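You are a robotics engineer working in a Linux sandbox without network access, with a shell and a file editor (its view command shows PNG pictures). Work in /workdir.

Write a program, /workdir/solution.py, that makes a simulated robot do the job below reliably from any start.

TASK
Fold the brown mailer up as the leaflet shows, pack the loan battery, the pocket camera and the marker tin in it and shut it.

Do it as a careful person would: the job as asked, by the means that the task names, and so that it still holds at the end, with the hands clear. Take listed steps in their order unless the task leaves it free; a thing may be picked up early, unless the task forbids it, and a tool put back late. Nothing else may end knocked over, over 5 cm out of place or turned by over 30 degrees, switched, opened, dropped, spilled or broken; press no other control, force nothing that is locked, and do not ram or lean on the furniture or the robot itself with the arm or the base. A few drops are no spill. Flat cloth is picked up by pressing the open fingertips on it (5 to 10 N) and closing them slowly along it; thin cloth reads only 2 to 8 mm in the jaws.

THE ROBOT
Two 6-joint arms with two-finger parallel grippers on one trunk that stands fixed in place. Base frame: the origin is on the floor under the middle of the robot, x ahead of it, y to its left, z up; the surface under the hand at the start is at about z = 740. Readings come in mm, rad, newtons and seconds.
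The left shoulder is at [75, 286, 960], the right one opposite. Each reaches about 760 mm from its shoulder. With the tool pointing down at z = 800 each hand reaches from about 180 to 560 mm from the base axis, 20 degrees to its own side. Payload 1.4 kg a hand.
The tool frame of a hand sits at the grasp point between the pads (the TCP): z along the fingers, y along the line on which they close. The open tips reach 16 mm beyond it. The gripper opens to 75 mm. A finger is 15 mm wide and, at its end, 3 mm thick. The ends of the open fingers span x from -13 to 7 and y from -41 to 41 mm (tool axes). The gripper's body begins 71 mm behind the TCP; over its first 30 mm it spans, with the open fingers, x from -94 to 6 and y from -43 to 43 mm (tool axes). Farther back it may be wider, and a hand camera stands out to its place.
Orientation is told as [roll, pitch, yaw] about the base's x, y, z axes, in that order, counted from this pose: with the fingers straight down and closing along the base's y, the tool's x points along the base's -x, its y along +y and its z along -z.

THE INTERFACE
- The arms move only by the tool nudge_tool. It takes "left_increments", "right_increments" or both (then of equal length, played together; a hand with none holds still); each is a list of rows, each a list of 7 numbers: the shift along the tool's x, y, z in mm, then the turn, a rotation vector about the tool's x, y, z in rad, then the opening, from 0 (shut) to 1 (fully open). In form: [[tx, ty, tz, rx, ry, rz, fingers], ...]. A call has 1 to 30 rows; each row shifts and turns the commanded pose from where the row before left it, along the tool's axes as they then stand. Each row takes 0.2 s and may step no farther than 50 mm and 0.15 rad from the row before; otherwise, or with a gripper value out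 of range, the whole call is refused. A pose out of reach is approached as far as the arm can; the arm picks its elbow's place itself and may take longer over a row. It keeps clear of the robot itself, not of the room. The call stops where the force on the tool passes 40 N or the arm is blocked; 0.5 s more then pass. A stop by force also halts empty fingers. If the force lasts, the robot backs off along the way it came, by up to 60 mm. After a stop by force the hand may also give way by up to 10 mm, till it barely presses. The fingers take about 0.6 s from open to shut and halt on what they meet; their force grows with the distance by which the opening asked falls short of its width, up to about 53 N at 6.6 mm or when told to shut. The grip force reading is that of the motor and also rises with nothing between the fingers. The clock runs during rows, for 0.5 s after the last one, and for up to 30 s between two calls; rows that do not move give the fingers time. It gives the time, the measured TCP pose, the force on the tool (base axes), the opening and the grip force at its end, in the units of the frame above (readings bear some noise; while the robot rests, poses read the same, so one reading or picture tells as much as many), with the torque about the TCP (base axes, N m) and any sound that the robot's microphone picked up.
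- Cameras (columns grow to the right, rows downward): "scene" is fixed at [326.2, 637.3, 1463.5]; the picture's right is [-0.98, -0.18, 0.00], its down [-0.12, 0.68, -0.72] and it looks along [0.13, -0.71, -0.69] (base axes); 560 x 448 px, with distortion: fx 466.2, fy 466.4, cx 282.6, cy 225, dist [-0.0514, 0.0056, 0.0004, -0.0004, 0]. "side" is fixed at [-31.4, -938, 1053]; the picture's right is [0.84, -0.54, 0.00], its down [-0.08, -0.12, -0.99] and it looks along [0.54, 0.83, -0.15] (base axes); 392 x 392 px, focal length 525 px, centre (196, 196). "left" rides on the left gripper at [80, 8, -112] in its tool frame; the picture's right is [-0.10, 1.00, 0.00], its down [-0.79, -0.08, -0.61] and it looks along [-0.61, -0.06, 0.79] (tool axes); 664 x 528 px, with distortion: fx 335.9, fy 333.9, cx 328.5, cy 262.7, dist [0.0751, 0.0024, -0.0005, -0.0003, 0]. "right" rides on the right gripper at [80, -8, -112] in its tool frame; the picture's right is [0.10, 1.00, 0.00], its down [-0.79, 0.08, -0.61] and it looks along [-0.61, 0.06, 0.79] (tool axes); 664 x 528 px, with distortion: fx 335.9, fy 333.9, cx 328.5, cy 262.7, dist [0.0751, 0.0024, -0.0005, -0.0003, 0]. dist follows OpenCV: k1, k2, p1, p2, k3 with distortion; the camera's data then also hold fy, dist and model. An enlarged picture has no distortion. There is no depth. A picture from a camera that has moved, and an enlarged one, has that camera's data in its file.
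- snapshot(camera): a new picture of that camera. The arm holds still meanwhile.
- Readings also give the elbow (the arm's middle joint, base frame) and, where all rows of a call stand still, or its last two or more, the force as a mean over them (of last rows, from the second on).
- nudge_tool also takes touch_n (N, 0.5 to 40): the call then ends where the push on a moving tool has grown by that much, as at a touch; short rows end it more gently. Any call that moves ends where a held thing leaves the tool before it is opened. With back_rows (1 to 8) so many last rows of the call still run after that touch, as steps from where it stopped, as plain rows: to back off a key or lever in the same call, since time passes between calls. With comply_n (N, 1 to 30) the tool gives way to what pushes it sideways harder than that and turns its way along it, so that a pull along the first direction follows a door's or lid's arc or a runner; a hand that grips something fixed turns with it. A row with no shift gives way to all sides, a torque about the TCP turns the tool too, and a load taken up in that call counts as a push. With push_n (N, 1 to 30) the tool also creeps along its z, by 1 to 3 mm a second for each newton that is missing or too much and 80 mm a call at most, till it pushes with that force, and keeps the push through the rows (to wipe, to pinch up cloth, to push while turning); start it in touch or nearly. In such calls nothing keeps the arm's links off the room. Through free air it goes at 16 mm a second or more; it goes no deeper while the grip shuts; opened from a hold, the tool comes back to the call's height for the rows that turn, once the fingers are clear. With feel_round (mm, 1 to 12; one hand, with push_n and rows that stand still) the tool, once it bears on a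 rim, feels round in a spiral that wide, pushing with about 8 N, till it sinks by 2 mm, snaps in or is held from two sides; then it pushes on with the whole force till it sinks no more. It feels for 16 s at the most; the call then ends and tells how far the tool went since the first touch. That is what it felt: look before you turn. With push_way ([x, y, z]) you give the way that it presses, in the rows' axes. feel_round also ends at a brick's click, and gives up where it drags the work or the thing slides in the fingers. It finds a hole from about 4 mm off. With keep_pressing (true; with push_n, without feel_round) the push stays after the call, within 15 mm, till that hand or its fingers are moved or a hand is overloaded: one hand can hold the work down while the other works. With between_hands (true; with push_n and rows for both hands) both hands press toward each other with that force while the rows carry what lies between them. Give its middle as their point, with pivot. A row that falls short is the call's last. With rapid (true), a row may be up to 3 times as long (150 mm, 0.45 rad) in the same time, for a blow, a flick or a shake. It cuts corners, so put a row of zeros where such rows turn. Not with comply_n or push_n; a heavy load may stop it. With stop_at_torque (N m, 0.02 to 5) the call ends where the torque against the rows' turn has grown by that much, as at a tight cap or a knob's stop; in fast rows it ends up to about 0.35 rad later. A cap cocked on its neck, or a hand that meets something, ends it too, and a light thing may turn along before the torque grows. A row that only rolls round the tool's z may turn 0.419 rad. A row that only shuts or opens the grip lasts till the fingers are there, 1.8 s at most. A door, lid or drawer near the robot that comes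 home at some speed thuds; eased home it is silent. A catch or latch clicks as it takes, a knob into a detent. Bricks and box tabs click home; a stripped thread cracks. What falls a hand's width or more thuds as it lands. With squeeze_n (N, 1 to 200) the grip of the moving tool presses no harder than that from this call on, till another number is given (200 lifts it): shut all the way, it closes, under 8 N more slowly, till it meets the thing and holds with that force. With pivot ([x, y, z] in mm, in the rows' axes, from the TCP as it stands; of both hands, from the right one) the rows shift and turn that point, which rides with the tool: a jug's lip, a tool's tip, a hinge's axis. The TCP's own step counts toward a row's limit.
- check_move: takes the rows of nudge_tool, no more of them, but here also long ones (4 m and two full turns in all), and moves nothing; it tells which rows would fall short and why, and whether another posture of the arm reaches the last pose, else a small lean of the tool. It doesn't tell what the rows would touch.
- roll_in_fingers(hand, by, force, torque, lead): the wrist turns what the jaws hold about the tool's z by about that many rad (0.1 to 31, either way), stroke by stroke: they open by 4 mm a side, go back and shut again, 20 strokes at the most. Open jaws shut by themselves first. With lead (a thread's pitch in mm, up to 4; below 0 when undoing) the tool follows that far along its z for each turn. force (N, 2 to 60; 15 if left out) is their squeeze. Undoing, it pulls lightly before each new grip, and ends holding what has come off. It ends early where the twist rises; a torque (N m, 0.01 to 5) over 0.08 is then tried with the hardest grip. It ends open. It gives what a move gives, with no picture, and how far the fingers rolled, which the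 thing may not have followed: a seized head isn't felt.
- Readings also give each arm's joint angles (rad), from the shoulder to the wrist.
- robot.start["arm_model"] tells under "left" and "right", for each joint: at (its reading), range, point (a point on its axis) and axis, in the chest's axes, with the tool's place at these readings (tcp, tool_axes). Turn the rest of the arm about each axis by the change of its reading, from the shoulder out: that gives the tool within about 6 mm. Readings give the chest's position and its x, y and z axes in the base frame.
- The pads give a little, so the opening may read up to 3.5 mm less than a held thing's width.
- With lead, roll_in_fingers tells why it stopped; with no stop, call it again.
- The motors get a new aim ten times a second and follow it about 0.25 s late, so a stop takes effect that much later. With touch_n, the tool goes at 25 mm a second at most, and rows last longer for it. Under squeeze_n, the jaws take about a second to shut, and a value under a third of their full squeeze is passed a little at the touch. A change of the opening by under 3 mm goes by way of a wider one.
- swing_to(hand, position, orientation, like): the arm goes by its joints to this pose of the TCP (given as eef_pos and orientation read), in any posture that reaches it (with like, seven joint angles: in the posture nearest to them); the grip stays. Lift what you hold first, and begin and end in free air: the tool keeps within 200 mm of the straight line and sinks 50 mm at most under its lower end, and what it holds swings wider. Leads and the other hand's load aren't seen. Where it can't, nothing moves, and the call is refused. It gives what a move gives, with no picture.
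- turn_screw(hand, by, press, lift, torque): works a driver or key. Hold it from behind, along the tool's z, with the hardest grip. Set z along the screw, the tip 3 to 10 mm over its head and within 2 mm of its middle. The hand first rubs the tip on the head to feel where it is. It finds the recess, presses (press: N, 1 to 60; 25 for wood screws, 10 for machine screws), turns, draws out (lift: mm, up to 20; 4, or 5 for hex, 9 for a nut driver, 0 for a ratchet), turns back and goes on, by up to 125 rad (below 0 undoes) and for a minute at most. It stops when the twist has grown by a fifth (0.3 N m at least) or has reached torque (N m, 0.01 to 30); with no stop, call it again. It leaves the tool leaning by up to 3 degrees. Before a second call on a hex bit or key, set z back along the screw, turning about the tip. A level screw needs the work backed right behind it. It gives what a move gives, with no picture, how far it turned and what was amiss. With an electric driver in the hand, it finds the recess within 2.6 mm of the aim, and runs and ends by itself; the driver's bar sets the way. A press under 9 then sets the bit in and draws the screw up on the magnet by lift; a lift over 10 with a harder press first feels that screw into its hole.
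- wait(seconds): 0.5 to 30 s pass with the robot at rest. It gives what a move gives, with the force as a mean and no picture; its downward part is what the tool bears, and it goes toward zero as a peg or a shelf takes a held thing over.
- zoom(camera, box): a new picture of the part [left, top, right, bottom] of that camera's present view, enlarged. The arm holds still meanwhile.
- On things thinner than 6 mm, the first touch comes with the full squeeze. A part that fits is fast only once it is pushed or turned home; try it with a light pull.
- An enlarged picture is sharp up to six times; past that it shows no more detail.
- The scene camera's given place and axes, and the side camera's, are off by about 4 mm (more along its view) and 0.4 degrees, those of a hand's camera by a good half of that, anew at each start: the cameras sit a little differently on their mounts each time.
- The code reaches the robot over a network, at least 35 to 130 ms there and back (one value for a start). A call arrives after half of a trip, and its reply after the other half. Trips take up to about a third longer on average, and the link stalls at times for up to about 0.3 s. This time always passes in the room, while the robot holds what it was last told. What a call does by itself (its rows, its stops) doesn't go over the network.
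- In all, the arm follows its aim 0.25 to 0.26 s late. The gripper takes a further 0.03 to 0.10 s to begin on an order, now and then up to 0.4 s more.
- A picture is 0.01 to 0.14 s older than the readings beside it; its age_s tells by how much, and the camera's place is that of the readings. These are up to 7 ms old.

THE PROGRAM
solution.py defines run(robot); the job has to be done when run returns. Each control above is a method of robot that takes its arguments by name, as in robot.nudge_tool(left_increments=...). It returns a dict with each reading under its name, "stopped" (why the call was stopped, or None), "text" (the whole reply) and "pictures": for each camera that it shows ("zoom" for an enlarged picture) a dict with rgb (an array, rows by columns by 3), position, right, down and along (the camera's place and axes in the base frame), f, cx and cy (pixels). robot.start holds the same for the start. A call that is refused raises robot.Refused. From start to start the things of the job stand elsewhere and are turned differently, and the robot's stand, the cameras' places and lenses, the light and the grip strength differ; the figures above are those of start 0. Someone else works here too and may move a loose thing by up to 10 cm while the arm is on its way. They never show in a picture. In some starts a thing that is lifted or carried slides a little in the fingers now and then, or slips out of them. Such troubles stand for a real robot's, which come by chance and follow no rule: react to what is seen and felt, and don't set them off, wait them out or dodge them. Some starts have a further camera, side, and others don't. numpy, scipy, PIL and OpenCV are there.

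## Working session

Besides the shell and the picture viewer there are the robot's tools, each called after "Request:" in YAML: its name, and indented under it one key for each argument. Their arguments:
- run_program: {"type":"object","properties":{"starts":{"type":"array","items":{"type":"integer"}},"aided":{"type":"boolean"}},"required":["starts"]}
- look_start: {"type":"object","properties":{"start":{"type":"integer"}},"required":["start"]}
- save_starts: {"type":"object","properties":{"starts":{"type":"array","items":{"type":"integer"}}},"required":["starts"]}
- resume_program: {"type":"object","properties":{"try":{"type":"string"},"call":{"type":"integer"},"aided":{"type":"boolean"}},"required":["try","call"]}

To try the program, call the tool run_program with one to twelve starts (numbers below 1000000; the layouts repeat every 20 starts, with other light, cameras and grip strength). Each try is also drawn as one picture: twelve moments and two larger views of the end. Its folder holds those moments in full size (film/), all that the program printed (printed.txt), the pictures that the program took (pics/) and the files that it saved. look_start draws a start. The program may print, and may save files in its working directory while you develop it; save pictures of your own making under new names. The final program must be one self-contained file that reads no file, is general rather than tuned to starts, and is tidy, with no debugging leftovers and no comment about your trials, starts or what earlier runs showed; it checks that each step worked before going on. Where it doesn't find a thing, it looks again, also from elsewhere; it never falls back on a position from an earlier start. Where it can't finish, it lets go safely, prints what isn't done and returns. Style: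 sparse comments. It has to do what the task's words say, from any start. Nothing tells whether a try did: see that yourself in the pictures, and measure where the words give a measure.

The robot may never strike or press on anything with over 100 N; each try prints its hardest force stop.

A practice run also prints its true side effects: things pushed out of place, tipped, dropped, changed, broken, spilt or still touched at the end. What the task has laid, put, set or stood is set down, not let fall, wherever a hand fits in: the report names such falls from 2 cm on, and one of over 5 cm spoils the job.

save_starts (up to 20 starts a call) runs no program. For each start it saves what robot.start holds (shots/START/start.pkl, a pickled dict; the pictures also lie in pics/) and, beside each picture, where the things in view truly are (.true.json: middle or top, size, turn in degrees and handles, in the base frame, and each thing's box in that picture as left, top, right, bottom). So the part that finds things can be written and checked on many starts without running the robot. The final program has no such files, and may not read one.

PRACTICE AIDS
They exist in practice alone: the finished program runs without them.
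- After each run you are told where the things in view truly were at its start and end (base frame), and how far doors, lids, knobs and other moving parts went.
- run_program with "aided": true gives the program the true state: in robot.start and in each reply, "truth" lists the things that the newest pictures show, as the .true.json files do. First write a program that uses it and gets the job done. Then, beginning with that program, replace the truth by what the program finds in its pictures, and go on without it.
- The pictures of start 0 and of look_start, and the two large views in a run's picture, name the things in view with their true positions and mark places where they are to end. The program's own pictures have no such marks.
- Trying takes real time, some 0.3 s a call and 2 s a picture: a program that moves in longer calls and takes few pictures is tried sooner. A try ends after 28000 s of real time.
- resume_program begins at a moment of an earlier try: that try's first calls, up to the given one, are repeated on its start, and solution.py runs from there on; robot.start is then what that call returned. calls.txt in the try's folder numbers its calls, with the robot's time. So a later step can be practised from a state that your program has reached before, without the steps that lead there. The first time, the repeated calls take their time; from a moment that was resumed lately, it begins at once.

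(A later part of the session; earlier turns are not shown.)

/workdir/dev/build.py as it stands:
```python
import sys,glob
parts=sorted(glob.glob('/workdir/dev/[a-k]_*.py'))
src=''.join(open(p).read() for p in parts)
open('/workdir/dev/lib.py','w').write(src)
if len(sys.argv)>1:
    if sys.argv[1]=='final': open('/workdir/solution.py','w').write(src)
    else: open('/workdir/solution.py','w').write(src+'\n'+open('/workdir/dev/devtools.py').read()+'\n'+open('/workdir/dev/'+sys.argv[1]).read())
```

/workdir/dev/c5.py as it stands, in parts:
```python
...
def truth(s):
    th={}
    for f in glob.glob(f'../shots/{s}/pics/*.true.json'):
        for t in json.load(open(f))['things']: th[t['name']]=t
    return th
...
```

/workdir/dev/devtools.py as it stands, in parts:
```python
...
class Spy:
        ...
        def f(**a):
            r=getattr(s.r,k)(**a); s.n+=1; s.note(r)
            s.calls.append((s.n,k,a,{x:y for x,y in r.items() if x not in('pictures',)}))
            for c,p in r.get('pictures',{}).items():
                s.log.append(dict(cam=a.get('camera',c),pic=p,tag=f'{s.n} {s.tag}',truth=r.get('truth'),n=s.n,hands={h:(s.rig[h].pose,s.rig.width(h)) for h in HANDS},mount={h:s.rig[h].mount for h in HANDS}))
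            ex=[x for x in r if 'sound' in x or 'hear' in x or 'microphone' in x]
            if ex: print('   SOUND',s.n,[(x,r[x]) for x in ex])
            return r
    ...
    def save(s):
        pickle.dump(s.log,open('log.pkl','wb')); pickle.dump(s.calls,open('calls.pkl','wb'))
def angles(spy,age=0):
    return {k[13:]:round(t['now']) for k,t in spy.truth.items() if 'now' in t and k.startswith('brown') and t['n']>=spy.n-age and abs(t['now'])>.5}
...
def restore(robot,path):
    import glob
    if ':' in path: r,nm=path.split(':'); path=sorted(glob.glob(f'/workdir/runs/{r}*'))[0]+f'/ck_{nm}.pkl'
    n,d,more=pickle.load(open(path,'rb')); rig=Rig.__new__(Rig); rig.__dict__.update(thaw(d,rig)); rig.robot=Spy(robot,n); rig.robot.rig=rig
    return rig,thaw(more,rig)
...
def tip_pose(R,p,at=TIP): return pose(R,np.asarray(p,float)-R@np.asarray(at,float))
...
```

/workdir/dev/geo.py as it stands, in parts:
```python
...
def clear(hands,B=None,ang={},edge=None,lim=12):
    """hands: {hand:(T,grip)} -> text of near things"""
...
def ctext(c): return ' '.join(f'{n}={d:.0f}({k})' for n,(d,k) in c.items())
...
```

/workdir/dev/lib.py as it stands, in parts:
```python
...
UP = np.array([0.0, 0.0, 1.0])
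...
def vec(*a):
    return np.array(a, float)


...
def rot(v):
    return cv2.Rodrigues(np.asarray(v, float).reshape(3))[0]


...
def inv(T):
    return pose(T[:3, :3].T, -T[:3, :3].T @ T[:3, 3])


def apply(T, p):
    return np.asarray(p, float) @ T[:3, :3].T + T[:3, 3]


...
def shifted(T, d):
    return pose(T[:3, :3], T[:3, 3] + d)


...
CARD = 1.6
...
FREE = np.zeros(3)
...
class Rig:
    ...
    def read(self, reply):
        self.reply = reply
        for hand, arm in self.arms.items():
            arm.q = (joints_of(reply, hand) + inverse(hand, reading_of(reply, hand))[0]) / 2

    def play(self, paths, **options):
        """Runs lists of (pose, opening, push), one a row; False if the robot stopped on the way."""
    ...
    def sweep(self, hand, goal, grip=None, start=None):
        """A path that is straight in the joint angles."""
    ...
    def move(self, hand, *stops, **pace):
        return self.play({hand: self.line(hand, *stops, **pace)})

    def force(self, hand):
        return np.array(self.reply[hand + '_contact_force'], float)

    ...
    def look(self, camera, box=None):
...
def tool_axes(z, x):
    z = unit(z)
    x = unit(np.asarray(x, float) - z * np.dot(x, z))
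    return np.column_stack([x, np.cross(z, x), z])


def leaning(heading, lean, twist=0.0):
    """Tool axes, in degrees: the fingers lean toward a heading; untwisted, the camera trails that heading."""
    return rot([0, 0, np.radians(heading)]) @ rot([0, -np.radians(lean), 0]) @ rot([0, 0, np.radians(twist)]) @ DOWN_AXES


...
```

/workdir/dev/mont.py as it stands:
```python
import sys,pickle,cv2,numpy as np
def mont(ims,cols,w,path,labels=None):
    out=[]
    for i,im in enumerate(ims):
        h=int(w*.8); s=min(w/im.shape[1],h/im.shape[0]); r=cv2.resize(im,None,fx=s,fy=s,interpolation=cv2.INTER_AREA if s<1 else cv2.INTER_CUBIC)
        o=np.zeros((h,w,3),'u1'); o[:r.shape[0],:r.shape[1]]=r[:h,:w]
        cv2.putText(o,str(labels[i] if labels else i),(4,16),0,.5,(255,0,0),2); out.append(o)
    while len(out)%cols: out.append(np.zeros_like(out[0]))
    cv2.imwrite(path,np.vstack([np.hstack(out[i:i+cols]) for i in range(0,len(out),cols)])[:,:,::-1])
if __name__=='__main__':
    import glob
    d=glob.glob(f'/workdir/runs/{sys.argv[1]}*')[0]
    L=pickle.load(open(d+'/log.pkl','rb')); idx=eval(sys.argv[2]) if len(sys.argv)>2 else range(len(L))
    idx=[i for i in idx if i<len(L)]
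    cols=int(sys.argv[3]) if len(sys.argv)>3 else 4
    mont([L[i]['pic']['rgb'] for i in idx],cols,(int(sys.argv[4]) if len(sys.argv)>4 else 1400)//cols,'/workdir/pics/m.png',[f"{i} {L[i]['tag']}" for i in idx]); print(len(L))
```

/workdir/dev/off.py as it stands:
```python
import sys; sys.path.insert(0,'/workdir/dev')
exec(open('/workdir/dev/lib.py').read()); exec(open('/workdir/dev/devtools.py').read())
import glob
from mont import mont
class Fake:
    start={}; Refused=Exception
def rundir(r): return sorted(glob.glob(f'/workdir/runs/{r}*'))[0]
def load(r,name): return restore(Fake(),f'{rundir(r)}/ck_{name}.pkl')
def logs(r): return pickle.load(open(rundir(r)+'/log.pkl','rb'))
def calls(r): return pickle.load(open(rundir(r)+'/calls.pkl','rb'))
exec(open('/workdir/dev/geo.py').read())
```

Request:
resume_program:
  try: "007_start7"
  call: 28
  aided: true

```text
start 7: the program ran to its end; ended at 163 s after 142 calls; force stops 0; side effects: kit box is still touched; picture: runs/014_start7/film.png
truly, at the start (base frame, mm): brown mailer middle [395.0, -2.0, 741.0], turned -111.0 degrees; loan battery middle [515.0, 233.0, 753.0], turned 94.0 degrees; brown mailer inside top [398.0, -3.0, 742.0], turned -111.0 degrees; pocket camera middle [550.0, -244.0, 754.0], turned 24.0 degrees; marker tin middle [474.0, -214.0, 752.0], turned -76.0 degrees; marker block middle [359.0, -495.0, 752.0], turned 82.0 degrees; brown mailer front wall middle [323.0, 26.0, 741.0], turned to 0.0 degrees (shut 90.0, open 0.0); brown mailer left front ear middle [366.0, 133.0, 741.0], turned to -0.0 degrees (shut 90.0, open 0.0); marker block middle [359.0, -595.0, 752.0], turned 6.0 degrees; brown mailer right front ear middle [283.0, -82.0, 741.0], turned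 to -0.0 degrees (shut 90.0, open 0.0); marker block middle [414.0, -395.0, 752.0], turned 96.0 degrees; brown mailer left outer wall middle [439.0, 112.0, 741.0], turned to -0.0 degrees (shut 90.0, open 0.0); brown mailer left wall top middle [449.0, 138.0, 741.0], turned to -0.0 degrees (shut 90.0, open 0.0); brown mailer left inner wall middle [459.0, 164.0, 741.0], turned to 0.0 degrees (shut 90.0, open 0.0); marker block middle [359.0, -695.0, 752.0], turned -6.0 degrees; brown mailer right outer wall middle [350.0, -115.0, 741.0], turned to -0.0 degrees (shut 90.0, open 0.0)
truly, at the end (base frame, mm): brown mailer middle [409.0, -11.0, 741.0], turned -120.0 degrees; loan battery middle [515.0, 233.0, 753.0], turned 94.0 degrees; brown mailer inside top [412.0, -13.0, 742.0], turned -120.0 degrees; pocket camera middle [550.0, -244.0, 754.0], turned 24.0 degrees; marker tin middle [469.0, -223.0, 752.0], turned -73.0 degrees; brown mailer front wall middle [342.0, 28.0, 741.0], turned to 0.0 degrees (shut 90.0, open 0.0); brown mailer right outer wall middle [348.0, -116.0, 741.0], turned to 0.1 degrees (shut 90.0, open 0.0); brown mailer left front ear middle [401.0, 127.0, 741.0], turned to 0.0 degrees (shut 90.0, open 0.0); brown mailer right wall top middle [333.0, -141.0, 741.0], turned to -0.0 degrees (shut 90.0, open 0.0); brown mailer right front ear middle [286.0, -73.0, 741.0], turned to 0.3 degrees (shut 90.0, open 0.0); brown mailer right back ear middle [416.0, -148.0, 741.0], turned to 0.1 degrees (shut 90.0, open 0.0); brown mailer back wall middle [475.0, -49.0, 741.0], turned to 0.0 degrees (shut 90.0, open 0.0); brown mailer right inner wall middle [320.0, -165.0, 741.0], turned to -0.0 degrees (shut 90.0, open 0.0); brown mailer left outer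 wall middle [470.0, 95.0, 741.0], turned to 0.2 degrees (shut 90.0, open 0.0); brown mailer left wall top middle [484.0, 119.0, 741.0], turned to -0.0 degrees (shut 90.0, open 0.0); brown mailer right lid wing middle [489.0, -180.0, 741.0], turned to -0.0 degrees (shut 90.0, open 0.0)
truly, parts that move: brown mailer front wall turns from 90 (shut) to 0 (open) degrees: 0 at the start, 0 to 5.2 on the way, 0 at the end; brown mailer left front ear turns from 90 (shut) to 0 (open) degrees: -0 at the start, -0 to -0 on the way, 0 at the end; brown mailer right front ear turns from 90 (shut) to 0 (open) degrees: -0 at the start, -0 to 0.3 on the way, 0.3 at the end; brown mailer left outer wall turns from 90 (shut) to 0 (open) degrees: -0 at the start, -0 to 0.3 on the way, 0.2 at the end; brown mailer left wall top turns from 90 (shut) to 0 (open) degrees: -0 at the start, -0 to -0 on the way, -0 at the end; brown mailer left inner wall turns from 90 (shut) to 0 (open) degrees: 0 at the start, 0 to 0 on the way, -0 at the end; brown mailer right outer wall turns from 90 (shut) to 0 (open) degrees: -0 at the start, -0 to 0.1 on the way, 0.1 at the end; brown mailer right inner wall turns from 90 (shut) to 0 (open) degrees: 0 at the start, 0 to 0 on the way, -0 at the end
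(array([ 0.5,  0.6,  2.1,  0. ,  1.2, -0.6]), np.float64(0.9344187854226429))
hold [63.7  1.5  2.2] [ 3.7  0.5 17.6]

 o 0 0 3 0 a0 0.0 |d -4.5,-0.3  |e 4.2,-0.0 c0.0 |k 3.6,0.5 c0.0 |1 3.7,0.6 c0.0 |2.5 3.9,0.7 c0.1 |4 4.1,2.4 c1.8 |7 4.2,5.5 c4.7 |rel -7.4,6.6 c0.7
 o 0 0 5 0 a0 0.0 |d -5.1,-0.5  |e 23.0,4.5 c0.7 |k 48.4,10.6 c0.7 |1 47.5,12.4 c0.7 |2.5 49.8,15.5 c0.7 |4 49.6,16.7 c0.7 |7 49.7,19.9 c0.7 |rel -9.3,6.1 c0.7
 i 8 0 3 0 a0 0.8 |d -4.2,-0.2  |e 18.1,2.4 c0.8 |k 16.9,2.5 c0.8 |1 25.8,5.0 c0.7 |2.5 29.7,8.8 c0.7 |4 30.2,10.3 c0.7 |7 31.1,14.2 c0.7 |rel -7.2,6.3 c0.7
 i 8 0 5 0 a0 0.8 |d -4.7,0.3  |e 53.2,9.7 c0.4 |k 48.6,8.5 c0.4 |1 49.8,12.1 c0.4 |2.5 51.4,15.2 c0.4 |4 51.4,16.0 c0.4 |7 51.9,20.4 c0.4 |rel -9.2,6.1 c0.4
 o 0 0 3 20 a0 0.4 |d -3.9,-0.2  |e 47.8,9.0 c0.4 |up 31.4,15.4 c0.4 |w 31.4,15.4 c0.4 |rel -7.8,7.2 c0.4
 o 0 0 5 20 a0 0.4 |d -4.9,-0.5  |e 56.6,13.4 c0.4 |up 49.5,22.3 c0.4 |w 49.5,22.3 c0.4 |rel -7.9,8.5 c0.4
 o -4 0 4 20 a0 0.4 |d -4.8,-0.4  |e 53.6,8.9 c0.1 |up 40.8,15.5 c0.1 |w 40.8,15.5 c0.1 |rel -6.4,10.8 c0.1
 i 8 0 3 20 a0 0.1 |d -5.5,0.1  |e 39.2,6.3 c0.1 |up 33.7,14.9 c0.1 |w 33.7,14.9 c0.1 |rel -7.1,9.5 c0.1
 i 8 0 5 20 a0 0.1 |d -4.7,-0.1  |e 54.2,11.4 c0.1 |up 51.3,21.3 c0.1 |w 51.3,21.3 c0.1 |rel -7.5,10.4 c0.1
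 i 3 0 4 20 a0 0.1 |d -6.9,-0.1  |e 23.9,0.2 c0.0 |up 36.3,16.4 c0.0 |w 36.3,16.4 c0.0 |rel -7.7,8.5 c0.0
```

```bash
cd /workdir/dev; cat > /tmp/a.py <<'EOF'
exec(open('/workdir/dev/off.py').read())
rig,m=load('007','cal'); B=m['B']; u=B[:3,0]; v=B[:3,1]
for hd,ln,tw,pu,pv in ((70,35,0,-22,20),(85,35,0,-22,20),(100,35,-20,-22,20),(100,35,0,-22,20)):
  H=tip_pose(leaning(hd,ln,tw),apply(B,[pu,pv,CARD]),[5,0,15.6])
  for vv,z in ((-103,0),(-85,40)):
    L=tip_pose(tool_axes(-UP,u),apply(B,[-25,vv,z])); hs={'right':(H,0),'left':(L,0)}
    print(hd,ctext(clear(hs,None,lim=40)))
H=tip_pose(leaning(80,35),apply(B,[75,0,CARD]),[5,0,15.6])
for vv,z in ((-51,40),(-25,30),(-12,8)):
    L=tip_pose(rot(u*.3)@rot(-v*.3)@tool_axes(-UP,u),apply(B,[-45,vv,z])); print(ctext(clear({'right':(H,.6),'left':(L,0)},None,lim=40)))
EOF
python3 /tmp/a.py
cat > x3.py <<'EOF'
def run(robot):
    rig,m=restore(robot,'007:cal'); spy=rig.robot; B=m['B']
    try:
        u=B[:3,0]; v=B[:3,1]
        H=tip_pose(leaning(90,35,-10),apply(B,[-22,20,CARD]),[5,0,15.6])
        rig.play({'right':rig.sweep('right',shifted(H,[0,0,40]),0)})
        rig.move('right',H,vec(0,0,-20),step=10)
        print('hold',apply(inv(B),apply(rig['right'].pose,[5,0,15.6])),rig.force('right')@B[:3,:3])
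        R=tool_axes(-UP,u); at=vec(0,2.4*np.sign(R[:,1]@v),15.6); uu=-25
        def P(vv,z): return tip_pose(R,apply(B,[uu,vv,z]),at)
        def A(a,r): return P(-51-r*np.cos(np.radians(a)),r*np.sin(np.radians(a)))
        def rep(t,look=True): 
            if look: rig.robot.tag=str(t); rig.look('left')
            p=apply(inv(B),apply(rig['left'].pose,at)); print(f'{t}: a {np.degrees(np.arctan2(p[2],-51-p[1])):.0f} r {np.hypot(p[2],p[1]+51):.1f}',(rig.force('left')@B[:3,:3])[1:],spy.truth['brown mailer front wall']['now'] if look else '')
        rig.play({'left':rig.sweep('left',P(-108,50),0)})
        rig.move('left',P(-106,12),P(-106,0),-2*UP,(P(-102,0),v*4.5-2*UP),step=8); rep('e')
        def F(a,n,l): a=np.radians(a); return n*(v*np.cos(a)-UP*np.sin(a))+l*(UP*np.cos(a)+v*np.sin(a))
        for a in (5,10,15,20,30,40):
            rig.move('left',(A(a,51),F(a,4,0)),step=3); rep(a)
        if angles(spy).get('front wall',0)<15: return
        rig.move('left',(A(55,44),F(55,2,0)),(A(65,40),FREE),step=5); rep(65)
        rig.move('left',A(20,55),step=8); rep('rel')
        rig.move('right',FREE,shifted(H,[0,0,20]))
        H=tip_pose(leaning(80,35),apply(B,[75,0,CARD]),[5,0,15.6])
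        rig.move('right',(shifted(H,[0,0,20]),.6),H,-18*UP)
        R=rot(u*.3)@rot(-v*.3)@R; uu=-45
        rig.move('left',A(10,60),A(20,45))
        rig.move('left',A(40,40),A(60,40),A(75,40),A(90,40),step=8); rep('90')
        rig.move('left',A(60,42),A(25,50),step=8); rep('rel')
        spy.wait(seconds=10); rep('wait')
        rig.move('left',A(60,42),A(90,40),step=8); spy.wait(seconds=10); rep('hold')
        rig.move('left',A(60,42),A(25,50),step=8); rep('rel')
        for top in (110,130,150,170):
            rig.move('left',*[A(a,40) for a in range(60,top+1,10)],step=8); rep(top)
            rig.move('left',*[A(a,45) for a in range(top,40,-10)],step=8); rep('rel')
        spy.wait(seconds=30); rep('wait')
        spy.wait(seconds=30); rep('wait')
    finally: spy.save()
EOF
python3 build.py x3.py
```

```text
70 r:table=22(finger) l:reach=22() l:table=26(finger) arms=6(body/j5)
70 r:table=22(finger) l:reach=23() arms=16(body/body)
85 r:table=22(finger) l:reach=22() l:table=26(finger) arms=10(body/j5)
85 r:table=22(finger) l:reach=23() arms=11(body/body)
100 r:table=21(finger) l:reach=22() l:table=26(finger) arms=10(body/j5)
100 r:table=21(finger) l:reach=23() arms=34(body/body)
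100 r:table=22(finger) l:reach=22() l:table=26(finger) arms=10(body/j5)
100 r:table=22(finger) l:reach=23() arms=9(body/body)
r:table=22(finger)
r:table=22(finger)
r:table=22(finger) l:table=20(finger) arms=33(body/cam)
```

```bash
cd /workdir/dev; cat > /tmp/a.py <<'EOF'
exec(open('/workdir/dev/off.py').read())
rig,m=load('007','cal'); B=m['B']; u=B[:3,0]; v=B[:3,1]
for hd,ln,tw,pu,pv in ((90,42,0,-15,20),(80,42,0,-15,20),(70,42,0,-15,20),(80,55,90,-22,20),(80,55,-90,-22,20)):
  H=tip_pose(leaning(hd,ln,tw),apply(B,[pu,pv,CARD]),[5,0,15.6])
  for vv,z in ((-103,0),(-95,25),(-85,40),(-68,36)):
    L=tip_pose(tool_axes(-UP,u),apply(B,[-25,vv,z])); hs={'right':(H,0),'left':(L,0)}
    print(hd,tw,ctext(clear(hs,None,lim=21)))
EOF
python3 /tmp/a.py
```

```text
90 0 r:table=20(finger) arms=20(body/j5)
90 0 r:table=20(finger)
90 0 r:table=20(finger) arms=15(body/body)
90 0 r:table=20(finger) arms=3(body/body)
80 0 r:table=20(finger) arms=16(body/j5)
80 0 r:table=20(finger)
80 0 r:table=20(finger) arms=15(body/body)
80 0 r:table=20(finger) arms=2(body/body)
70 0 r:table=20(finger) arms=11(body/j5)
70 0 r:table=20(finger)
70 0 r:table=20(finger) arms=16(body/body)
70 0 r:table=20(finger) arms=1(body/body)
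80 90 r:reach=-10() r:table=10(finger)
80 90 r:reach=-10() r:table=10(finger)
80 90 r:reach=-10() r:table=10(finger)
80 90 r:reach=-10() r:table=10(finger)
80 -90 r:table=10(finger)
80 -90 r:table=10(finger)
80 -90 r:table=10(finger)
80 -90 r:table=10(finger)
```

```bash
cd /workdir/dev; sed -i 's/H=tip_pose(leaning(90,35,-10),apply(B,\[-22,20,CARD\]),\[5,0,15.6\])/H=tip_pose(leaning(80,50,-90),apply(B,[-24,20,CARD+1.5]))/' x3.py; python3 build.py x3.py; grep -n "leaning(80,50" /workdir/solution.py
```

```text
704:        H=tip_pose(leaning(80,50,-90),apply(B,[-24,20,CARD+1.5]))
```

Request:
resume_program:
  try: "007_start7"
  call: 28
  aided: true

```text
start 7: the program ran to its end; ended at 60 s after 17 calls; force stops 0; side effects: kit box is still touched; picture: runs/015_start7/film.png
truly, at the start (base frame, mm): brown mailer middle [395.0, -2.0, 741.0], turned -111.0 degrees; loan battery middle [515.0, 233.0, 753.0], turned 94.0 degrees; brown mailer inside top [398.0, -3.0, 742.0], turned -111.0 degrees; pocket camera middle [550.0, -244.0, 754.0], turned 24.0 degrees; marker tin middle [474.0, -214.0, 752.0], turned -76.0 degrees; marker block middle [359.0, -495.0, 752.0], turned 82.0 degrees; brown mailer front wall middle [323.0, 26.0, 741.0], turned to 0.0 degrees (shut 90.0, open 0.0); brown mailer left front ear middle [366.0, 133.0, 741.0], turned to -0.0 degrees (shut 90.0, open 0.0); marker block middle [359.0, -595.0, 752.0], turned 6.0 degrees; brown mailer right front ear middle [283.0, -82.0, 741.0], turned to -0.0 degrees (shut 90.0, open 0.0); marker block middle [414.0, -395.0, 752.0], turned 96.0 degrees; brown mailer left outer wall middle [439.0, 112.0, 741.0], turned to -0.0 degrees (shut 90.0, open 0.0); brown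 mailer left wall top middle [449.0, 138.0, 741.0], turned to -0.0 degrees (shut 90.0, open 0.0); brown mailer left inner wall middle [459.0, 164.0, 741.0], turned to 0.0 degrees (shut 90.0, open 0.0); marker block middle [359.0, -695.0, 752.0], turned -6.0 degrees; brown mailer right outer wall middle [350.0, -115.0, 741.0], turned to -0.0 degrees (shut 90.0, open 0.0)
truly, at the end (base frame, mm): brown mailer middle [396.0, -2.0, 741.0], turned -111.0 degrees; loan battery middle [515.0, 233.0, 753.0], turned 94.0 degrees; brown mailer inside top [399.0, -3.0, 742.0], turned -111.0 degrees; pocket camera middle [550.0, -244.0, 754.0], turned 24.0 degrees; brown mailer front wall middle [324.0, 26.0, 741.0], turned to 0.0 degrees (shut 90.0, open 0.0); brown mailer back wall middle [468.0, -30.0, 741.0], turned to 0.1 degrees (shut 90.0, open 0.0); brown mailer left front ear middle [367.0, 133.0, 741.0], turned to 0.0 degrees (shut 90.0, open 0.0); brown mailer left outer wall middle [440.0, 112.0, 741.0], turned to 0.3 degrees (shut 90.0, open 0.0); brown mailer left back ear middle [508.0, 79.0, 741.0], turned to 0.0 degrees (shut 90.0, open 0.0); brown mailer lid middle [538.0, -57.0, 741.0], turned to -0.1 degrees (shut 90.0, open 0.0); brown mailer right back ear middle [424.0, -137.0, 741.0], turned to 0.0 degrees (shut 90.0, open 0.0); brown mailer left wall top middle [450.0, 138.0, 741.0], turned to 0.0 degrees (shut 90.0, open 0.0); brown mailer right front ear middle [284.0, -82.0, 741.0], turned to 0.0 degrees (shut 90.0, open 0.0); brown mailer left lid wing middle [578.0, 42.0, 741.0], turned to -0.0 degrees (shut 90.0, open 0.0); brown mailer left inner wall middle [460.0, 164.0, 741.0], turned to 0.0 degrees (shut 90.0, open 0.0); brown mailer right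 lid wing middle [501.0, -157.0, 741.0], turned to 0.0 degrees (shut 90.0, open 0.0)
truly, parts that move: brown mailer front wall turns from 90 (shut) to 0 (open) degrees: 0 at the start, 0 to 6 on the way, 0 at the end; brown mailer left front ear turns from 90 (shut) to 0 (open) degrees: -0 at the start, -0 to -0 on the way, 0 at the end; brown mailer right front ear turns from 90 (shut) to 0 (open) degrees: -0 at the start, -0 to -0 on the way, 0 at the end; brown mailer left outer wall turns from 90 (shut) to 0 (open) degrees: -0 at the start, -0 to 0.3 on the way, 0.3 at the end; brown mailer left wall top turns from 90 (shut) to 0 (open) degrees: -0 at the start, -0 to -0 on the way, 0 at the end; brown mailer left inner wall turns from 90 (shut) to 0 (open) degrees: 0 at the start, 0 to 0 on the way, 0 at the end; brown mailer right outer wall turns from 90 (shut) to 0 (open) degrees: -0 at the start, -0 to -0 on the way, 0 at the end; brown mailer right inner wall turns from 90 (shut) to 0 (open) degrees: 0 at the start, 0 to 0 on the way, 0 at the end
hold [-20.2  17.5  -0.1] [ 3.8 -0.9 21.4]
e: a 0 r 48.8 [-5.6  1.2] -0.0
5: a 3 r 49.1 [-3.2 -0.7] 2.2
10: a 7 r 49.2 [-3.5 -0.6] 6.0
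15: a 25 r 31.3 [ 0.1 -1.2] 0.0
20: a 53 r 28.3 [-0.3  0.1] 0.0
30: a 59 r 33.2 [ 1.2 -0.8] 0.0
40: a 62 r 37.6 [-1.6 -0.2] 0.0
```

```bash
cd /workdir/dev; cat > x3.py <<'EOF'
def run(robot):
    rig,m=restore(robot,'007:cal'); spy=rig.robot; B=m['B']
    try:
        u=B[:3,0]; v=B[:3,1]
        H=tip_pose(leaning(75,45,-70),apply(B,[10,-72,CARD+1.5]))
        rig.play({'right':rig.sweep('right',shifted(H,[0,0,40]),0)})
        rig.move('right',H,vec(0,0,-18),step=10)
        R=tool_axes(-UP,-v); at=vec(0,2.4*np.sign(R[:,1]@u),15.6); vv=-72; u0=-93.4; names=['left front ear','front wall']
        def P(uu,z): return tip_pose(R,apply(B,[uu,vv,z]),at)
        def A(a,r): return P(u0-r*np.cos(np.radians(a)),r*np.sin(np.radians(a)))
        def rep(t,look=True): 
            if look: rig.robot.tag=str(t); rig.look('left')
            p=apply(inv(B),apply(rig['left'].pose,at)); print(f'{t}: a {np.degrees(np.arctan2(p[2],u0-p[0])):.0f} r {np.hypot(p[2],p[0]-u0):.1f}',(rig.force('left')@B[:3,:3])[::2],[spy.truth.get('brown mailer '+n,{}).get('now') for n in names] if look else '')
        def F(a,n,l=0): a=np.radians(a); return n*(u*np.cos(a)-UP*np.sin(a))+l*(UP*np.cos(a)+u*np.sin(a))
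        rig.play({'left':rig.sweep('left',P(-145,50),0)})
        rig.move('left',P(-144,12),P(-144,0),-2*UP,(P(-140,0),u*4.5-2*UP),step=8); rep('e')
        for a in (6,12,20,30,45,60):
            rig.move('left',(A(a,45.5),F(a,3.5,.3)),step=3); rep(a)
        rig.move('left',FREE,A(60,55),step=5); rep('rel')
        if angles(spy).get(names[0],0)>10:
            R=rot(-v*.3)@R
            rig.move('left',A(40,65),A(3,60),A(5,44),A(30,38),A(60,38),A(75,38),A(90,38),step=8); rep('90')
            rig.move('left',A(60,40),A(25,46),step=8); rep('rel')
            spy.wait(seconds=10); rep('wait')
            rig.move('left',A(60,38),A(90,38),step=8); spy.wait(seconds=10); rep('hold')
            rig.move('left',A(60,40),A(25,46),step=8); rep('rel')
            for top in (110,130,150,170):
                rig.move('left',*[A(a,38) for a in range(60,top+1,10)],step=8); rep(top)
                rig.move('left',*[A(a,42) for a in range(top,40,-10)],step=8); rep('rel')
            spy.wait(seconds=30); rep('wait')
        rig.move('left',shifted(rig['left'].target,[0,0,50]))
        rig.move('right',FREE,shifted(H,[0,0,20]))
        H=tip_pose(leaning(75,45,-70),apply(B,[10,20,CARD+1.5]))
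        rig.move('right',shifted(H,[0,0,20]),H,-18*UP)
        R=tool_axes(-UP,-v); vv=22; u0=-95.7; names=['left outer wall','left wall top','left inner wall']+names
        rig.move('left',P(-207,80),P(-207,12),P(-207,0),-2*UP,(P(-203,0),u*4.5-2*UP),step=12); rep('e')
        for a,r in ((5,106),(10,105),(15,104),(22,102),(30,98),(40,92)):
            rig.move('left',(A(a,r),F(a*1.3,3,.3)),step=3); rep(a)
        rig.move('left',FREE,A(45,120),step=5); rep('rel')
    finally: spy.save()
EOF
python3 build.py x3.py
cat > /tmp/a.py <<'EOF'
exec(open('/workdir/dev/off.py').read())
rig,m=load('007','cal'); B=m['B']; u=B[:3,0]; v=B[:3,1]
H=tip_pose(leaning(75,45,-70),apply(B,[10,-72,CARD+1.5]))
for uu,z,t in ((-140,0,0),(-93,38,.3),(-56,6,.3)):
    L=tip_pose(rot(-v*t)@tool_axes(-UP,-v),apply(B,[uu,-72,z])); print(L[:3,2]@u,ctext(clear({'right':(H,0),'left':(L,0)},None,lim=30)))
EOF
python3 /tmp/a.py
```

```text
0.0 r:table=15(finger) l:table=26(finger)
0.2955202066613395 r:table=15(finger)
0.2955202066613395 r:table=15(finger) l:table=28(finger)
```

Request:
resume_program:
  try: "007_start7"
  call: 28
  aided: true

```text
start 7: the program ran to its end; ended at 83 s after 38 calls; force stops 0; side effects: kit box is still touched; picture: runs/016_start7/film.png
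truly, at the start (base frame, mm): brown mailer middle [395.0, -2.0, 741.0], turned -111.0 degrees; loan battery middle [515.0, 233.0, 753.0], turned 94.0 degrees; brown mailer inside top [398.0, -3.0, 742.0], turned -111.0 degrees; pocket camera middle [550.0, -244.0, 754.0], turned 24.0 degrees; marker tin middle [474.0, -214.0, 752.0], turned -76.0 degrees; marker block middle [359.0, -495.0, 752.0], turned 82.0 degrees; brown mailer front wall middle [323.0, 26.0, 741.0], turned to 0.0 degrees (shut 90.0, open 0.0); brown mailer left front ear middle [366.0, 133.0, 741.0], turned to -0.0 degrees (shut 90.0, open 0.0); marker block middle [359.0, -595.0, 752.0], turned 6.0 degrees; brown mailer right front ear middle [283.0, -82.0, 741.0], turned to -0.0 degrees (shut 90.0, open 0.0); marker block middle [414.0, -395.0, 752.0], turned 96.0 degrees; brown mailer left outer wall middle [439.0, 112.0, 741.0], turned to -0.0 degrees (shut 90.0, open 0.0); brown mailer left wall top middle [449.0, 138.0, 741.0], turned to -0.0 degrees (shut 90.0, open 0.0); brown mailer left inner wall middle [459.0, 164.0, 741.0], turned to 0.0 degrees (shut 90.0, open 0.0); marker block middle [359.0, -695.0, 752.0], turned -6.0 degrees; brown mailer right outer wall middle [350.0, -115.0, 741.0], turned to -0.0 degrees (shut 90.0, open 0.0)
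truly, at the end (base frame, mm): brown mailer middle [395.0, -1.0, 741.0], turned -111.0 degrees; loan battery middle [515.0, 233.0, 753.0], turned 94.0 degrees; brown mailer inside top [399.0, -2.0, 742.0], turned -111.0 degrees; pocket camera middle [550.0, -244.0, 754.0], turned 24.0 degrees; marker tin middle [474.0, -214.0, 752.0], turned -76.0 degrees; brown mailer back wall middle [467.0, -29.0, 741.0], turned to 0.1 degrees (shut 90.0, open 0.0); brown mailer front wall middle [324.0, 27.0, 741.0], turned to 0.0 degrees (shut 90.0, open 0.0); brown mailer left inner wall middle [460.0, 165.0, 742.0], turned to 0.6 degrees (shut 90.0, open 0.0); brown mailer right outer wall middle [351.0, -114.0, 741.0], turned to 0.0 degrees (shut 90.0, open 0.0); brown mailer left wall top middle [449.0, 139.0, 741.0], turned to 0.4 degrees (shut 90.0, open 0.0); brown mailer right back ear middle [423.0, -136.0, 741.0], turned to 0.0 degrees (shut 90.0, open 0.0); brown mailer left outer wall middle [439.0, 113.0, 741.0], turned to 0.1 degrees (shut 90.0, open 0.0); brown mailer left back ear middle [507.0, 80.0, 741.0], turned to 0.0 degrees (shut 90.0, open 0.0); brown mailer lid middle [537.0, -56.0, 741.0], turned to -0.1 degrees (shut 90.0, open 0.0); brown mailer left front ear middle [367.0, 134.0, 741.0], turned to 0.0 degrees (shut 90.0, open 0.0); brown mailer right inner wall middle [330.0, -166.0, 741.0], turned to -0.0 degrees (shut 90.0, open 0.0)
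truly, parts that move: brown mailer front wall turns from 90 (shut) to 0 (open) degrees: 0 at the start, 0 to 0 on the way, 0 at the end; brown mailer left front ear turns from 90 (shut) to 0 (open) degrees: -0 at the start, -0 to 8 on the way, 0 at the end; brown mailer right front ear turns from 90 (shut) to 0 (open) degrees: -0 at the start, -0 to -0 on the way, 0 at the end; brown mailer left outer wall turns from 90 (shut) to 0 (open) degrees: -0 at the start, -0 to 1 on the way, 0.1 at the end; brown mailer left wall top turns from 90 (shut) to 0 (open) degrees: -0 at the start, -0 to 2.8 on the way, 0.4 at the end; brown mailer left inner wall turns from 90 (shut) to 0 (open) degrees: 0 at the start, 0 to 2.8 on the way, 0.6 at the end; brown mailer right outer wall turns from 90 (shut) to 0 (open) degrees: -0 at the start, -0 to -0 on the way, 0 at the end; brown mailer right inner wall turns from 90 (shut) to 0 (open) degrees: 0 at the start, 0 to 0 on the way, -0 at the end
e: a 0 r 45.0 [-5.6  3.2] [-0.0, 0.0]
6: a 4 r 46.0 [-3.3 -0.7] [3.1, 0.0]
12: a 8 r 45.6 [-4.  -0.1] [8.0, 0.0]
20: a 24 r 33.8 [-0.4 -1.2] [0.0, 0.0]
30: a 37 r 32.7 [-0.3 -1.2] [0.0, 0.0]
45: a 55 r 34.8 [1. 1.] [0.0, 0.0]
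60: a 69 r 35.6 [-0.1 -1.1] [0.0, 0.0]
rel: a 60 r 52.9 [-0.2  0.1] [0.0, 0.0]
e: a -0 r 106.5 [-4.8  1.9] [0.0, -0.0, 0.0, 0.0, 0.0]
5: a 4 r 107.4 [-2.5 -0.4] [1.0, 2.8, 2.8, 0.0, 0.0]
10: a 10 r 92.6 [-0.  -0.3] [0.1, 0.4, 0.6, 0.0, 0.0]
15: a 15 r 89.3 [ 0.6 -0.4] [0.1, 0.4, 0.6, 0.0, 0.0]
22: a 22 r 87.1 [-0.4 -0.6] [0.1, 0.4, 0.6, 0.0, 0.0]
30: a 31 r 84.1 [0.4 0. ] [0.1, 0.4, 0.6, 0.0, 0.0]
40: a 42 r 77.2 [0.1 0.5] [0.1, 0.4, 0.6, 0.0, 0.0]
rel: a 45 r 117.9 [-0.2 -0.9] [0.1, 0.4, 0.6, 0.0, 0.0]
```

```bash
cd /workdir/dev; cat > x3.py <<'EOF'
def run(robot):
    rig,m=restore(robot,'007:cal'); spy=rig.robot; B=m['B']
    try:
        u=B[:3,0]; v=B[:3,1]
        def hold(pu,pv,n,first=False):
            H=tip_pose(leaning(80,50,-90),apply(B,[pu,pv,CARD+1.5]))
            if first: rig.play({'right':rig.sweep('right',shifted(H,[0,0,40]),0)})
            else: rig.move('right',FREE,shifted(rig['right'].target,[0,0,15]),shifted(H,[0,0,15]))
            rig.move('right',H,vec(0,0,-n),step=10)
        def P(s,z): return tip_pose(R,apply(B,o-d*s+[0,0,z]),at)
        def A(a,r): return P(r*np.cos(np.radians(a)),r*np.sin(np.radians(a)))
        def F(a,n,l=0): a=np.radians(a); D=B[:3,:3]@d; return n*(D*np.cos(a)-UP*np.sin(a))+l*(UP*np.cos(a)+D*np.sin(a))
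        def rep(t,look=True): 
            if look: rig.robot.tag=str(t); rig.look('left')
            p=apply(inv(B),apply(rig['left'].pose,at))-o; s=-p@d; f=rig.force('left')@B[:3,:3]
            print(f'{t}: z {p[2]:.1f} a {np.degrees(np.arctan2(p[2],s)):.0f} r {np.hypot(p[2],s):.1f} f {f@d:.1f} {f[2]:.1f}',[spy.truth.get('brown mailer '+n,{}).get('now') for n in names] if look else '')
        def press(s,n):
            rig.move('left',P(s,15),P(s,CARD),-n*UP,step=15); rep(f'press{n}'); rig.move('left',FREE,P(s,15)); rep('off')
        R=tool_axes(-UP,-v); at=vec(0,1*np.sign(R[:,1]@u),15.6); o=vec(-95.7,22,0); d=vec(1,0,0); names=['left outer wall','left wall top','left inner wall']
        rig.play({'left':rig.sweep('left',P(54,50),0)})
        press(54,12); press(54,25); press(0,25)
        hold(10,20,15,True)
        rig.move('left',P(112,15),P(112,0),-2*UP,(P(107,0),F(0,4)-2*UP),step=12); rep('e')
        for a,r in ((5,106),(10,105),(15,104),(22,102),(30,98),(40,92)):
            rig.move('left',(A(a,r),F(a*1.3,2,.3)),step=3); rep(a)
            if spy.truth['brown mailer left inner wall']['now']<1.5 and a>5: break
        rig.move('left',FREE,A(a,125),step=5); rep('rel')
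        rig.move('left',shifted(rig['left'].target,[0,0,60]))
        rig.move('right',FREE,shifted(rig['right'].target,[0,-60,40]))
        R=tool_axes(-UP,u); at=vec(0,1*np.sign(R[:,1]@v),15.6); o=vec(-25,-51,0); d=vec(0,1,0); names=['front wall']
        rig.move('left',P(0,80))
        press(0,12); press(0,25)
        rig.move('left',P(56,15))
        hold(-24,30,15)
        rig.move('left',P(56,0),-2*UP,(P(51,0),F(0,4.5)-2*UP),step=12); rep('e')
        for a in (6,12,20,30,45):
            rig.move('left',(A(a,51),F(a,3,.5)),step=3); rep(a)
            if spy.truth['brown mailer front wall']['now']<1.5 and a>6: break
        rig.move('left',FREE,A(a,65),step=5); rep('rel')
    finally: spy.save()
EOF
python3 build.py x3.py
```

```text
(no output)
```

Request:
resume_program:
  try: "007_start7"
  call: 28
  aided: true

```text
start 7: the program ran to its end; ended at 105 s after 55 calls; force stops 0; side effects: kit box is still touched; picture: runs/017_start7/film.png
truly, at the start (base frame, mm): brown mailer middle [395.0, -2.0, 741.0], turned -111.0 degrees; loan battery middle [515.0, 233.0, 753.0], turned 94.0 degrees; brown mailer inside top [398.0, -3.0, 742.0], turned -111.0 degrees; pocket camera middle [550.0, -244.0, 754.0], turned 24.0 degrees; marker tin middle [474.0, -214.0, 752.0], turned -76.0 degrees; marker block middle [359.0, -495.0, 752.0], turned 82.0 degrees; brown mailer front wall middle [323.0, 26.0, 741.0], turned to 0.0 degrees (shut 90.0, open 0.0); brown mailer left front ear middle [366.0, 133.0, 741.0], turned to -0.0 degrees (shut 90.0, open 0.0); marker block middle [359.0, -595.0, 752.0], turned 6.0 degrees; brown mailer right front ear middle [283.0, -82.0, 741.0], turned to -0.0 degrees (shut 90.0, open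 0.0); marker block middle [414.0, -395.0, 752.0], turned 96.0 degrees; brown mailer left outer wall middle [439.0, 112.0, 741.0], turned to -0.0 degrees (shut 90.0, open 0.0); brown mailer left wall top middle [449.0, 138.0, 741.0], turned to -0.0 degrees (shut 90.0, open 0.0); brown mailer left inner wall middle [459.0, 164.0, 741.0], turned to 0.0 degrees (shut 90.0, open 0.0); marker block middle [359.0, -695.0, 752.0], turned -6.0 degrees; brown mailer right outer wall middle [350.0, -115.0, 741.0], turned to -0.0 degrees (shut 90.0, open 0.0)
truly, at the end (base frame, mm): brown mailer middle [395.0, -2.0, 741.0], turned -111.0 degrees; loan battery middle [515.0, 233.0, 753.0], turned 94.0 degrees; brown mailer inside top [399.0, -3.0, 742.0], turned -111.0 degrees; pocket camera middle [550.0, -244.0, 754.0], turned 24.0 degrees; brown mailer back wall middle [467.0, -30.0, 741.0], turned to 0.1 degrees (shut 90.0, open 0.0); brown mailer front wall middle [324.0, 26.0, 741.0], turned to 0.0 degrees (shut 90.0, open 0.0); brown mailer left front ear middle [367.0, 133.0, 741.0], turned to 0.4 degrees (shut 90.0, open 0.0); brown mailer left back ear middle [507.0, 79.0, 741.0], turned to 0.4 degrees (shut 90.0, open 0.0); brown mailer left outer wall middle [439.0, 112.0, 741.0], turned to 0.1 degrees (shut 90.0, open 0.0); brown mailer lid middle [538.0, -57.0, 741.0], turned to 0.0 degrees (shut 90.0, open 0.0); brown mailer right back ear middle [424.0, -137.0, 741.0], turned to 0.0 degrees (shut 90.0, open 0.0); brown mailer right outer wall middle [351.0, -115.0, 741.0], turned to 0.0 degrees (shut 90.0, open 0.0); brown mailer left wall top middle [449.0, 138.0, 742.0], turned to 21.5 degrees (shut 90.0, open 0.0); brown mailer left lid wing middle [578.0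, 42.0, 741.0], turned to 0.3 degrees (shut 90.0, open 0.0); brown mailer left inner wall middle [458.0, 162.0, 753.0], turned to 2.4 degrees (shut 90.0, open 0.0); brown mailer right lid wing middle [501.0, -157.0, 741.0], turned to 0.0 degrees (shut 90.0, open 0.0)
truly, parts that move: brown mailer front wall turns from 90 (shut) to 0 (open) degrees: 0 at the start, 0 to 7.1 on the way, 0 at the end; brown mailer left front ear turns from 90 (shut) to 0 (open) degrees: -0 at the start, -0 to 0.4 on the way, 0.4 at the end; brown mailer right front ear turns from 90 (shut) to 0 (open) degrees: -0 at the start, -0 to -0 on the way, 0 at the end; brown mailer left outer wall turns from 90 (shut) to 0 (open) degrees: -0 at the start, -0.1 to 7.6 on the way, 0.1 at the end; brown mailer left wall top turns from 90 (shut) to 0 (open) degrees: -0 at the start, -0 to 51 on the way, 21.5 at the end; brown mailer left inner wall turns from 90 (shut) to 0 (open) degrees: 0 at the start, 0 to 16.1 on the way, 2.4 at the end; brown mailer right outer wall turns from 90 (shut) to 0 (open) degrees: -0 at the start, -0 to -0 on the way, 0 at the end; brown mailer right inner wall turns from 90 (shut) to 0 (open) degrees: 0 at the start, 0 to 0 on the way, -0 at the end
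press12: z -0.1 a -0 r 54.4 f -0.2 13.7 [-0.1, 0.2, 0.0]
off: z 14.4 a 15 r 56.2 f 0.0 -0.4 [-0.0, 0.2, 0.0]
press25: z -2.1 a -2 r 54.5 f 0.1 24.5 [-0.1, 0.2, 0.0]
off: z 12.6 a 13 r 57.1 f -0.2 0.0 [-0.0, 0.2, 0.0]
press25: z -2.4 a -43 r 3.6 f 0.7 25.0 [0.4, 0.2, 0.0]
off: z 10.1 a 87 r 10.1 f 0.6 -1.4 [0.0, 0.2, 0.0]
e: z -0.4 a -0 r 106.9 f -4.5 2.3 [0.0, 0.2, 0.0]
5: z 6.6 a 4 r 108.1 f -2.1 -1.7 [2.1, 1.4, 1.3]
10: z 15.9 a 8 r 107.8 f -3.4 -1.6 [4.6, 3.9, 3.5]
15: z 23.9 a 13 r 107.4 f -1.4 0.2 [6.5, 6.5, 6.1]
22: z 36.2 a 20 r 104.9 f -3.6 0.8 [7.6, 13.2, 12.7]
30: z 47.5 a 29 r 98.3 f -3.2 0.6 [3.6, 34.8, 16.1]
40: z 56.7 a 39 r 91.0 f -1.1 0.4 [5.1, 51.0, 16.1]
rel: z 80.1 a 40 r 124.6 f 0.3 -0.3 [0.0, 21.5, 2.4]
press12: z 0.5 a 15 r 1.8 f -0.1 12.3 [0.0]
off: z 13.2 a 83 r 13.3 f 0.3 -0.4 [0.0]
press25: z -2.3 a -23 r 5.8 f -0.6 24.2 [0.1]
off: z 13.3 a 87 r 13.3 f 1.2 -0.6 [0.1]
e: z -0.3 a -0 r 50.9 f -7.4 4.3 [-0.0]
6: z 2.8 a 3 r 51.2 f -3.8 -1.1 [2.6]
12: z 7.2 a 8 r 50.9 f -2.1 -1.0 [7.1]
20: z 21.8 a 40 r 33.7 f 0.2 -0.3 [0.0]
rel: z 21.4 a 20 r 63.6 f 0.9 -0.5 [0.0]
```

```bash
cd /workdir/dev; python3 - <<'EOF'
s=open('x3.py').read()
a=s.index("        R=tool_axes(-UP,-v); at"); b=s.index("    finally")
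s=s[:a]+'''        def now(i=0): return spy.truth['brown mailer '+names[i]]['now']
        def series(r,tops):
            for top in tops:
                rig.move('left',*[A(a,r) for a in range(40,top+1,10)],step=8); rep(top)
                if top==tops[0]: rig.move('left',*[A(a,r+2) for a in range(top,20,-10)],step=8); rep('rel'); rig.move('left',*[A(a,r) for a in range(40,top+1,10)],step=8); spy.wait(seconds=15); rep('held')
                rig.move('left',*[A(a,r+2) for a in range(top,20,-10)],step=8); rep('rel')
            spy.wait(seconds=30); rep('wait')
        R=tool_axes(-UP,-v); at=vec(0,1*np.sign(R[:,1]@u),15.6); o=vec(-93.4,-72,0); d=vec(1,0,0); names=['left front ear','front wall']
        rig.play({'left':rig.sweep('left',P(54,50),0)})
        hold(30,-72,15,True)
        for k in range(3):
            rig.move('left',P(52,15),P(52,0),-2*UP,(P(47,0),F(0,3.7)-2*UP),step=12); rep('e',False)
            rig.move('left',*[(A(a,47),F(a,1.7,.3)) for a in range(5,56,5)],step=3); rep('up')
            rig.move('left',FREE,A(55,60),A(20,60),step=5); rep('rel')
            if now()>10: break
        if now()>10:
            R=rot(-v*.35)@R
            rig.move('left',A(4,55),A(6,42),A(30,38)); series(38,(90,120,150,170))
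        rig.move('left',A(20,60),shifted(A(20,60),[0,0,60]))
        R=tool_axes(-UP,-v); o=vec(-95.7,22,0); names=['left outer wall','left wall top','left inner wall']
        hold(50,20,15)
        rig.move('left',P(112,80))
        for k in range(3):
            rig.move('left',P(112,15),P(112,0),-2*UP,(P(107,0),F(0,4)-2*UP),step=12); rep('e',False)
            rig.move('left',*[(A(a,r),F(a*1.3,2,.3)) for a,r in ((5,106),(10,105),(15,104),(22,102),(30,98),(40,92))],step=3); rep('up')
            rig.move('left',FREE,A(40,125),A(15,125),step=5); rep('rel')
            if now(1)>10: break
        else: return
        R=rot(-v*.7)@R
        rig.move('left',P(125,5),P(100,5),P(80,8),A(20,70),A(35,58),A(45,45),step=6); rep('under')
        series(42,(90,120,150))
    finally: spy.save()
'''
open('x3.py','w').write(s)
EOF
python3 build.py x3.py
```

```text
(no output)
```

Request:
resume_program:
  try: "007_start7"
  call: 28
  aided: true

```text
start 7: the program ran to its end; ended at 184 s after 53 calls; force stops 0; side effects: kit box is still touched; picture: runs/018_start7/film.png
truly, at the start (base frame, mm): brown mailer middle [395.0, -2.0, 741.0], turned -111.0 degrees; loan battery middle [515.0, 233.0, 753.0], turned 94.0 degrees; brown mailer inside top [398.0, -3.0, 742.0], turned -111.0 degrees; pocket camera middle [550.0, -244.0, 754.0], turned 24.0 degrees; marker tin middle [474.0, -214.0, 752.0], turned -76.0 degrees; marker block middle [359.0, -495.0, 752.0], turned 82.0 degrees; brown mailer front wall middle [323.0, 26.0, 741.0], turned to 0.0 degrees (shut 90.0, open 0.0); brown mailer left front ear middle [366.0, 133.0, 741.0], turned to -0.0 degrees (shut 90.0, open 0.0); marker block middle [359.0, -595.0, 752.0], turned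 6.0 degrees; brown mailer right front ear middle [283.0, -82.0, 741.0], turned to -0.0 degrees (shut 90.0, open 0.0); marker block middle [414.0, -395.0, 752.0], turned 96.0 degrees; brown mailer left outer wall middle [439.0, 112.0, 741.0], turned to -0.0 degrees (shut 90.0, open 0.0); brown mailer left wall top middle [449.0, 138.0, 741.0], turned to -0.0 degrees (shut 90.0, open 0.0); brown mailer left inner wall middle [459.0, 164.0, 741.0], turned to 0.0 degrees (shut 90.0, open 0.0); marker block middle [359.0, -695.0, 752.0], turned -6.0 degrees; brown mailer right outer wall middle [350.0, -115.0, 741.0], turned to -0.0 degrees (shut 90.0, open 0.0)
truly, at the end (base frame, mm): brown mailer middle [395.0, -1.0, 741.0], turned -111.0 degrees; loan battery middle [516.0, 228.0, 753.0], turned 95.0 degrees; brown mailer inside top [399.0, -3.0, 742.0], turned -111.0 degrees; pocket camera middle [550.0, -244.0, 754.0], turned 24.0 degrees; marker tin middle [474.0, -214.0, 752.0], turned -76.0 degrees; brown mailer left wall top middle [434.0, 99.0, 794.0], turned to 24.0 degrees (shut 90.0, open 0.0); brown mailer left outer wall middle [432.0, 94.0, 766.0], turned to 76.4 degrees (shut 90.0, open 0.0); brown mailer right outer wall middle [351.0, -115.0, 741.0], turned to 0.0 degrees (shut 90.0, open 0.0); brown mailer left inner wall middle [432.0, 94.0, 821.0], turned to 0.9 degrees (shut 90.0, open 0.0); brown mailer left back ear middle [507.0, 79.0, 741.0], turned to 0.0 degrees (shut 90.0, open 0.0); brown mailer right back ear middle [424.0, -136.0, 741.0], turned to 0.0 degrees (shut 90.0, open 0.0); brown mailer back wall middle [467.0, -29.0, 741.0], turned to 0.0 degrees (shut 90.0, open 0.0); brown mailer right wall top middle [341.0, -141.0, 741.0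], turned to -0.0 degrees (shut 90.0, open 0.0); brown mailer left front ear middle [367.0, 134.0, 741.0], turned to 0.3 degrees (shut 90.0, open 0.0); brown mailer right front ear middle [283.0, -82.0, 741.0], turned to 0.0 degrees (shut 90.0, open 0.0); brown mailer front wall middle [324.0, 26.0, 741.0], turned to 0.0 degrees (shut 90.0, open 0.0)
truly, parts that move: brown mailer front wall turns from 90 (shut) to 0 (open) degrees: 0 at the start, 0 to 0 on the way, 0 at the end; brown mailer left front ear turns from 90 (shut) to 0 (open) degrees: -0 at the start, -0 to 0.3 on the way, 0.3 at the end; brown mailer right front ear turns from 90 (shut) to 0 (open) degrees: -0 at the start, -0 to -0 on the way, 0 at the end; brown mailer left outer wall turns from 90 (shut) to 0 (open) degrees: -0 at the start, -0 to 149.6 on the way, 76.4 at the end; brown mailer left wall top turns from 90 (shut) to 0 (open) degrees: -0 at the start, -0 to 54 on the way, 24 at the end; brown mailer left inner wall turns from 90 (shut) to 0 (open) degrees: 0 at the start, -0.4 to 14.8 on the way, 0.9 at the end; brown mailer right outer wall turns from 90 (shut) to 0 (open) degrees: -0 at the start, -0 to -0 on the way, 0 at the end; brown mailer right inner wall turns from 90 (shut) to 0 (open) degrees: 0 at the start, 0 to 0 on the way, -0 at the end
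e: z 0.1 a 0 r 46.6 f -4.6 2.1 
up: z 35.1 a 59 r 41.2 f 0.3 -0.6 [0.0, 0.0]
rel: z 21.1 a 21 r 59.6 f 0.1 0.5 [0.0, 0.0]
e: z -0.6 a -1 r 47.0 f -4.2 3.3 
up: z 35.1 a 58 r 41.4 f 0.1 -0.4 [0.2, 0.0]
rel: z 20.2 a 20 r 58.6 f 0.4 0.0 [0.2, 0.0]
e: z -0.0 a -0 r 46.7 f -4.3 2.0 
up: z 35.0 a 57 r 41.9 f 0.4 -0.9 [0.3, 0.0]
rel: z 20.4 a 20 r 59.0 f 0.3 0.9 [0.3, 0.0]
e: z -0.2 a -0 r 107.2 f -3.6 2.8 
up: z 52.0 a 39 r 82.0 f 0.8 -0.2 [0.0, 0.7, 0.8]
rel: z 33.1 a 15 r 124.3 f -0.1 0.6 [0.0, 0.7, 0.8]
e: z 0.0 a 0 r 107.6 f -4.6 1.9 
up: z 54.0 a 37 r 90.1 f -0.9 -0.2 [2.8, 54.0, 14.8]
rel: z 32.1 a 15 r 125.0 f -1.2 0.7 [0.3, 23.3, -0.4]
under: z 33.9 a 36 r 57.1 f -3.9 0.8 [33.6, 35.6, 1.7]
90: z 37.5 a 77 r 38.5 f -1.2 0.3 [79.8, 23.6, 0.7]
rel: z 20.8 a 28 r 44.9 f 0.6 0.2 [40.9, 23.6, 0.7]
held: z 38.5 a 82 r 38.9 f -1.6 -1.4 [85.6, 24.3, 1.0]
rel: z 21.1 a 29 r 44.1 f 0.1 0.3 [48.1, 24.2, 1.0]
120: z 34.0 a 116 r 37.9 f -1.1 0.4 [119.7, 24.2, 1.0]
rel: z 22.1 a 30 r 43.8 f 0.3 0.3 [59.3, 24.1, 1.0]
150: z 21.9 a 146 r 39.1 f -0.2 0.3 [149.6, 24.1, 1.0]
rel: z 21.9 a 31 r 42.8 f 0.5 0.0 [76.4, 24.1, 1.0]
wait: z 21.9 a 31 r 42.8 f 0.5 0.0 [76.4, 24.0, 0.9]
```

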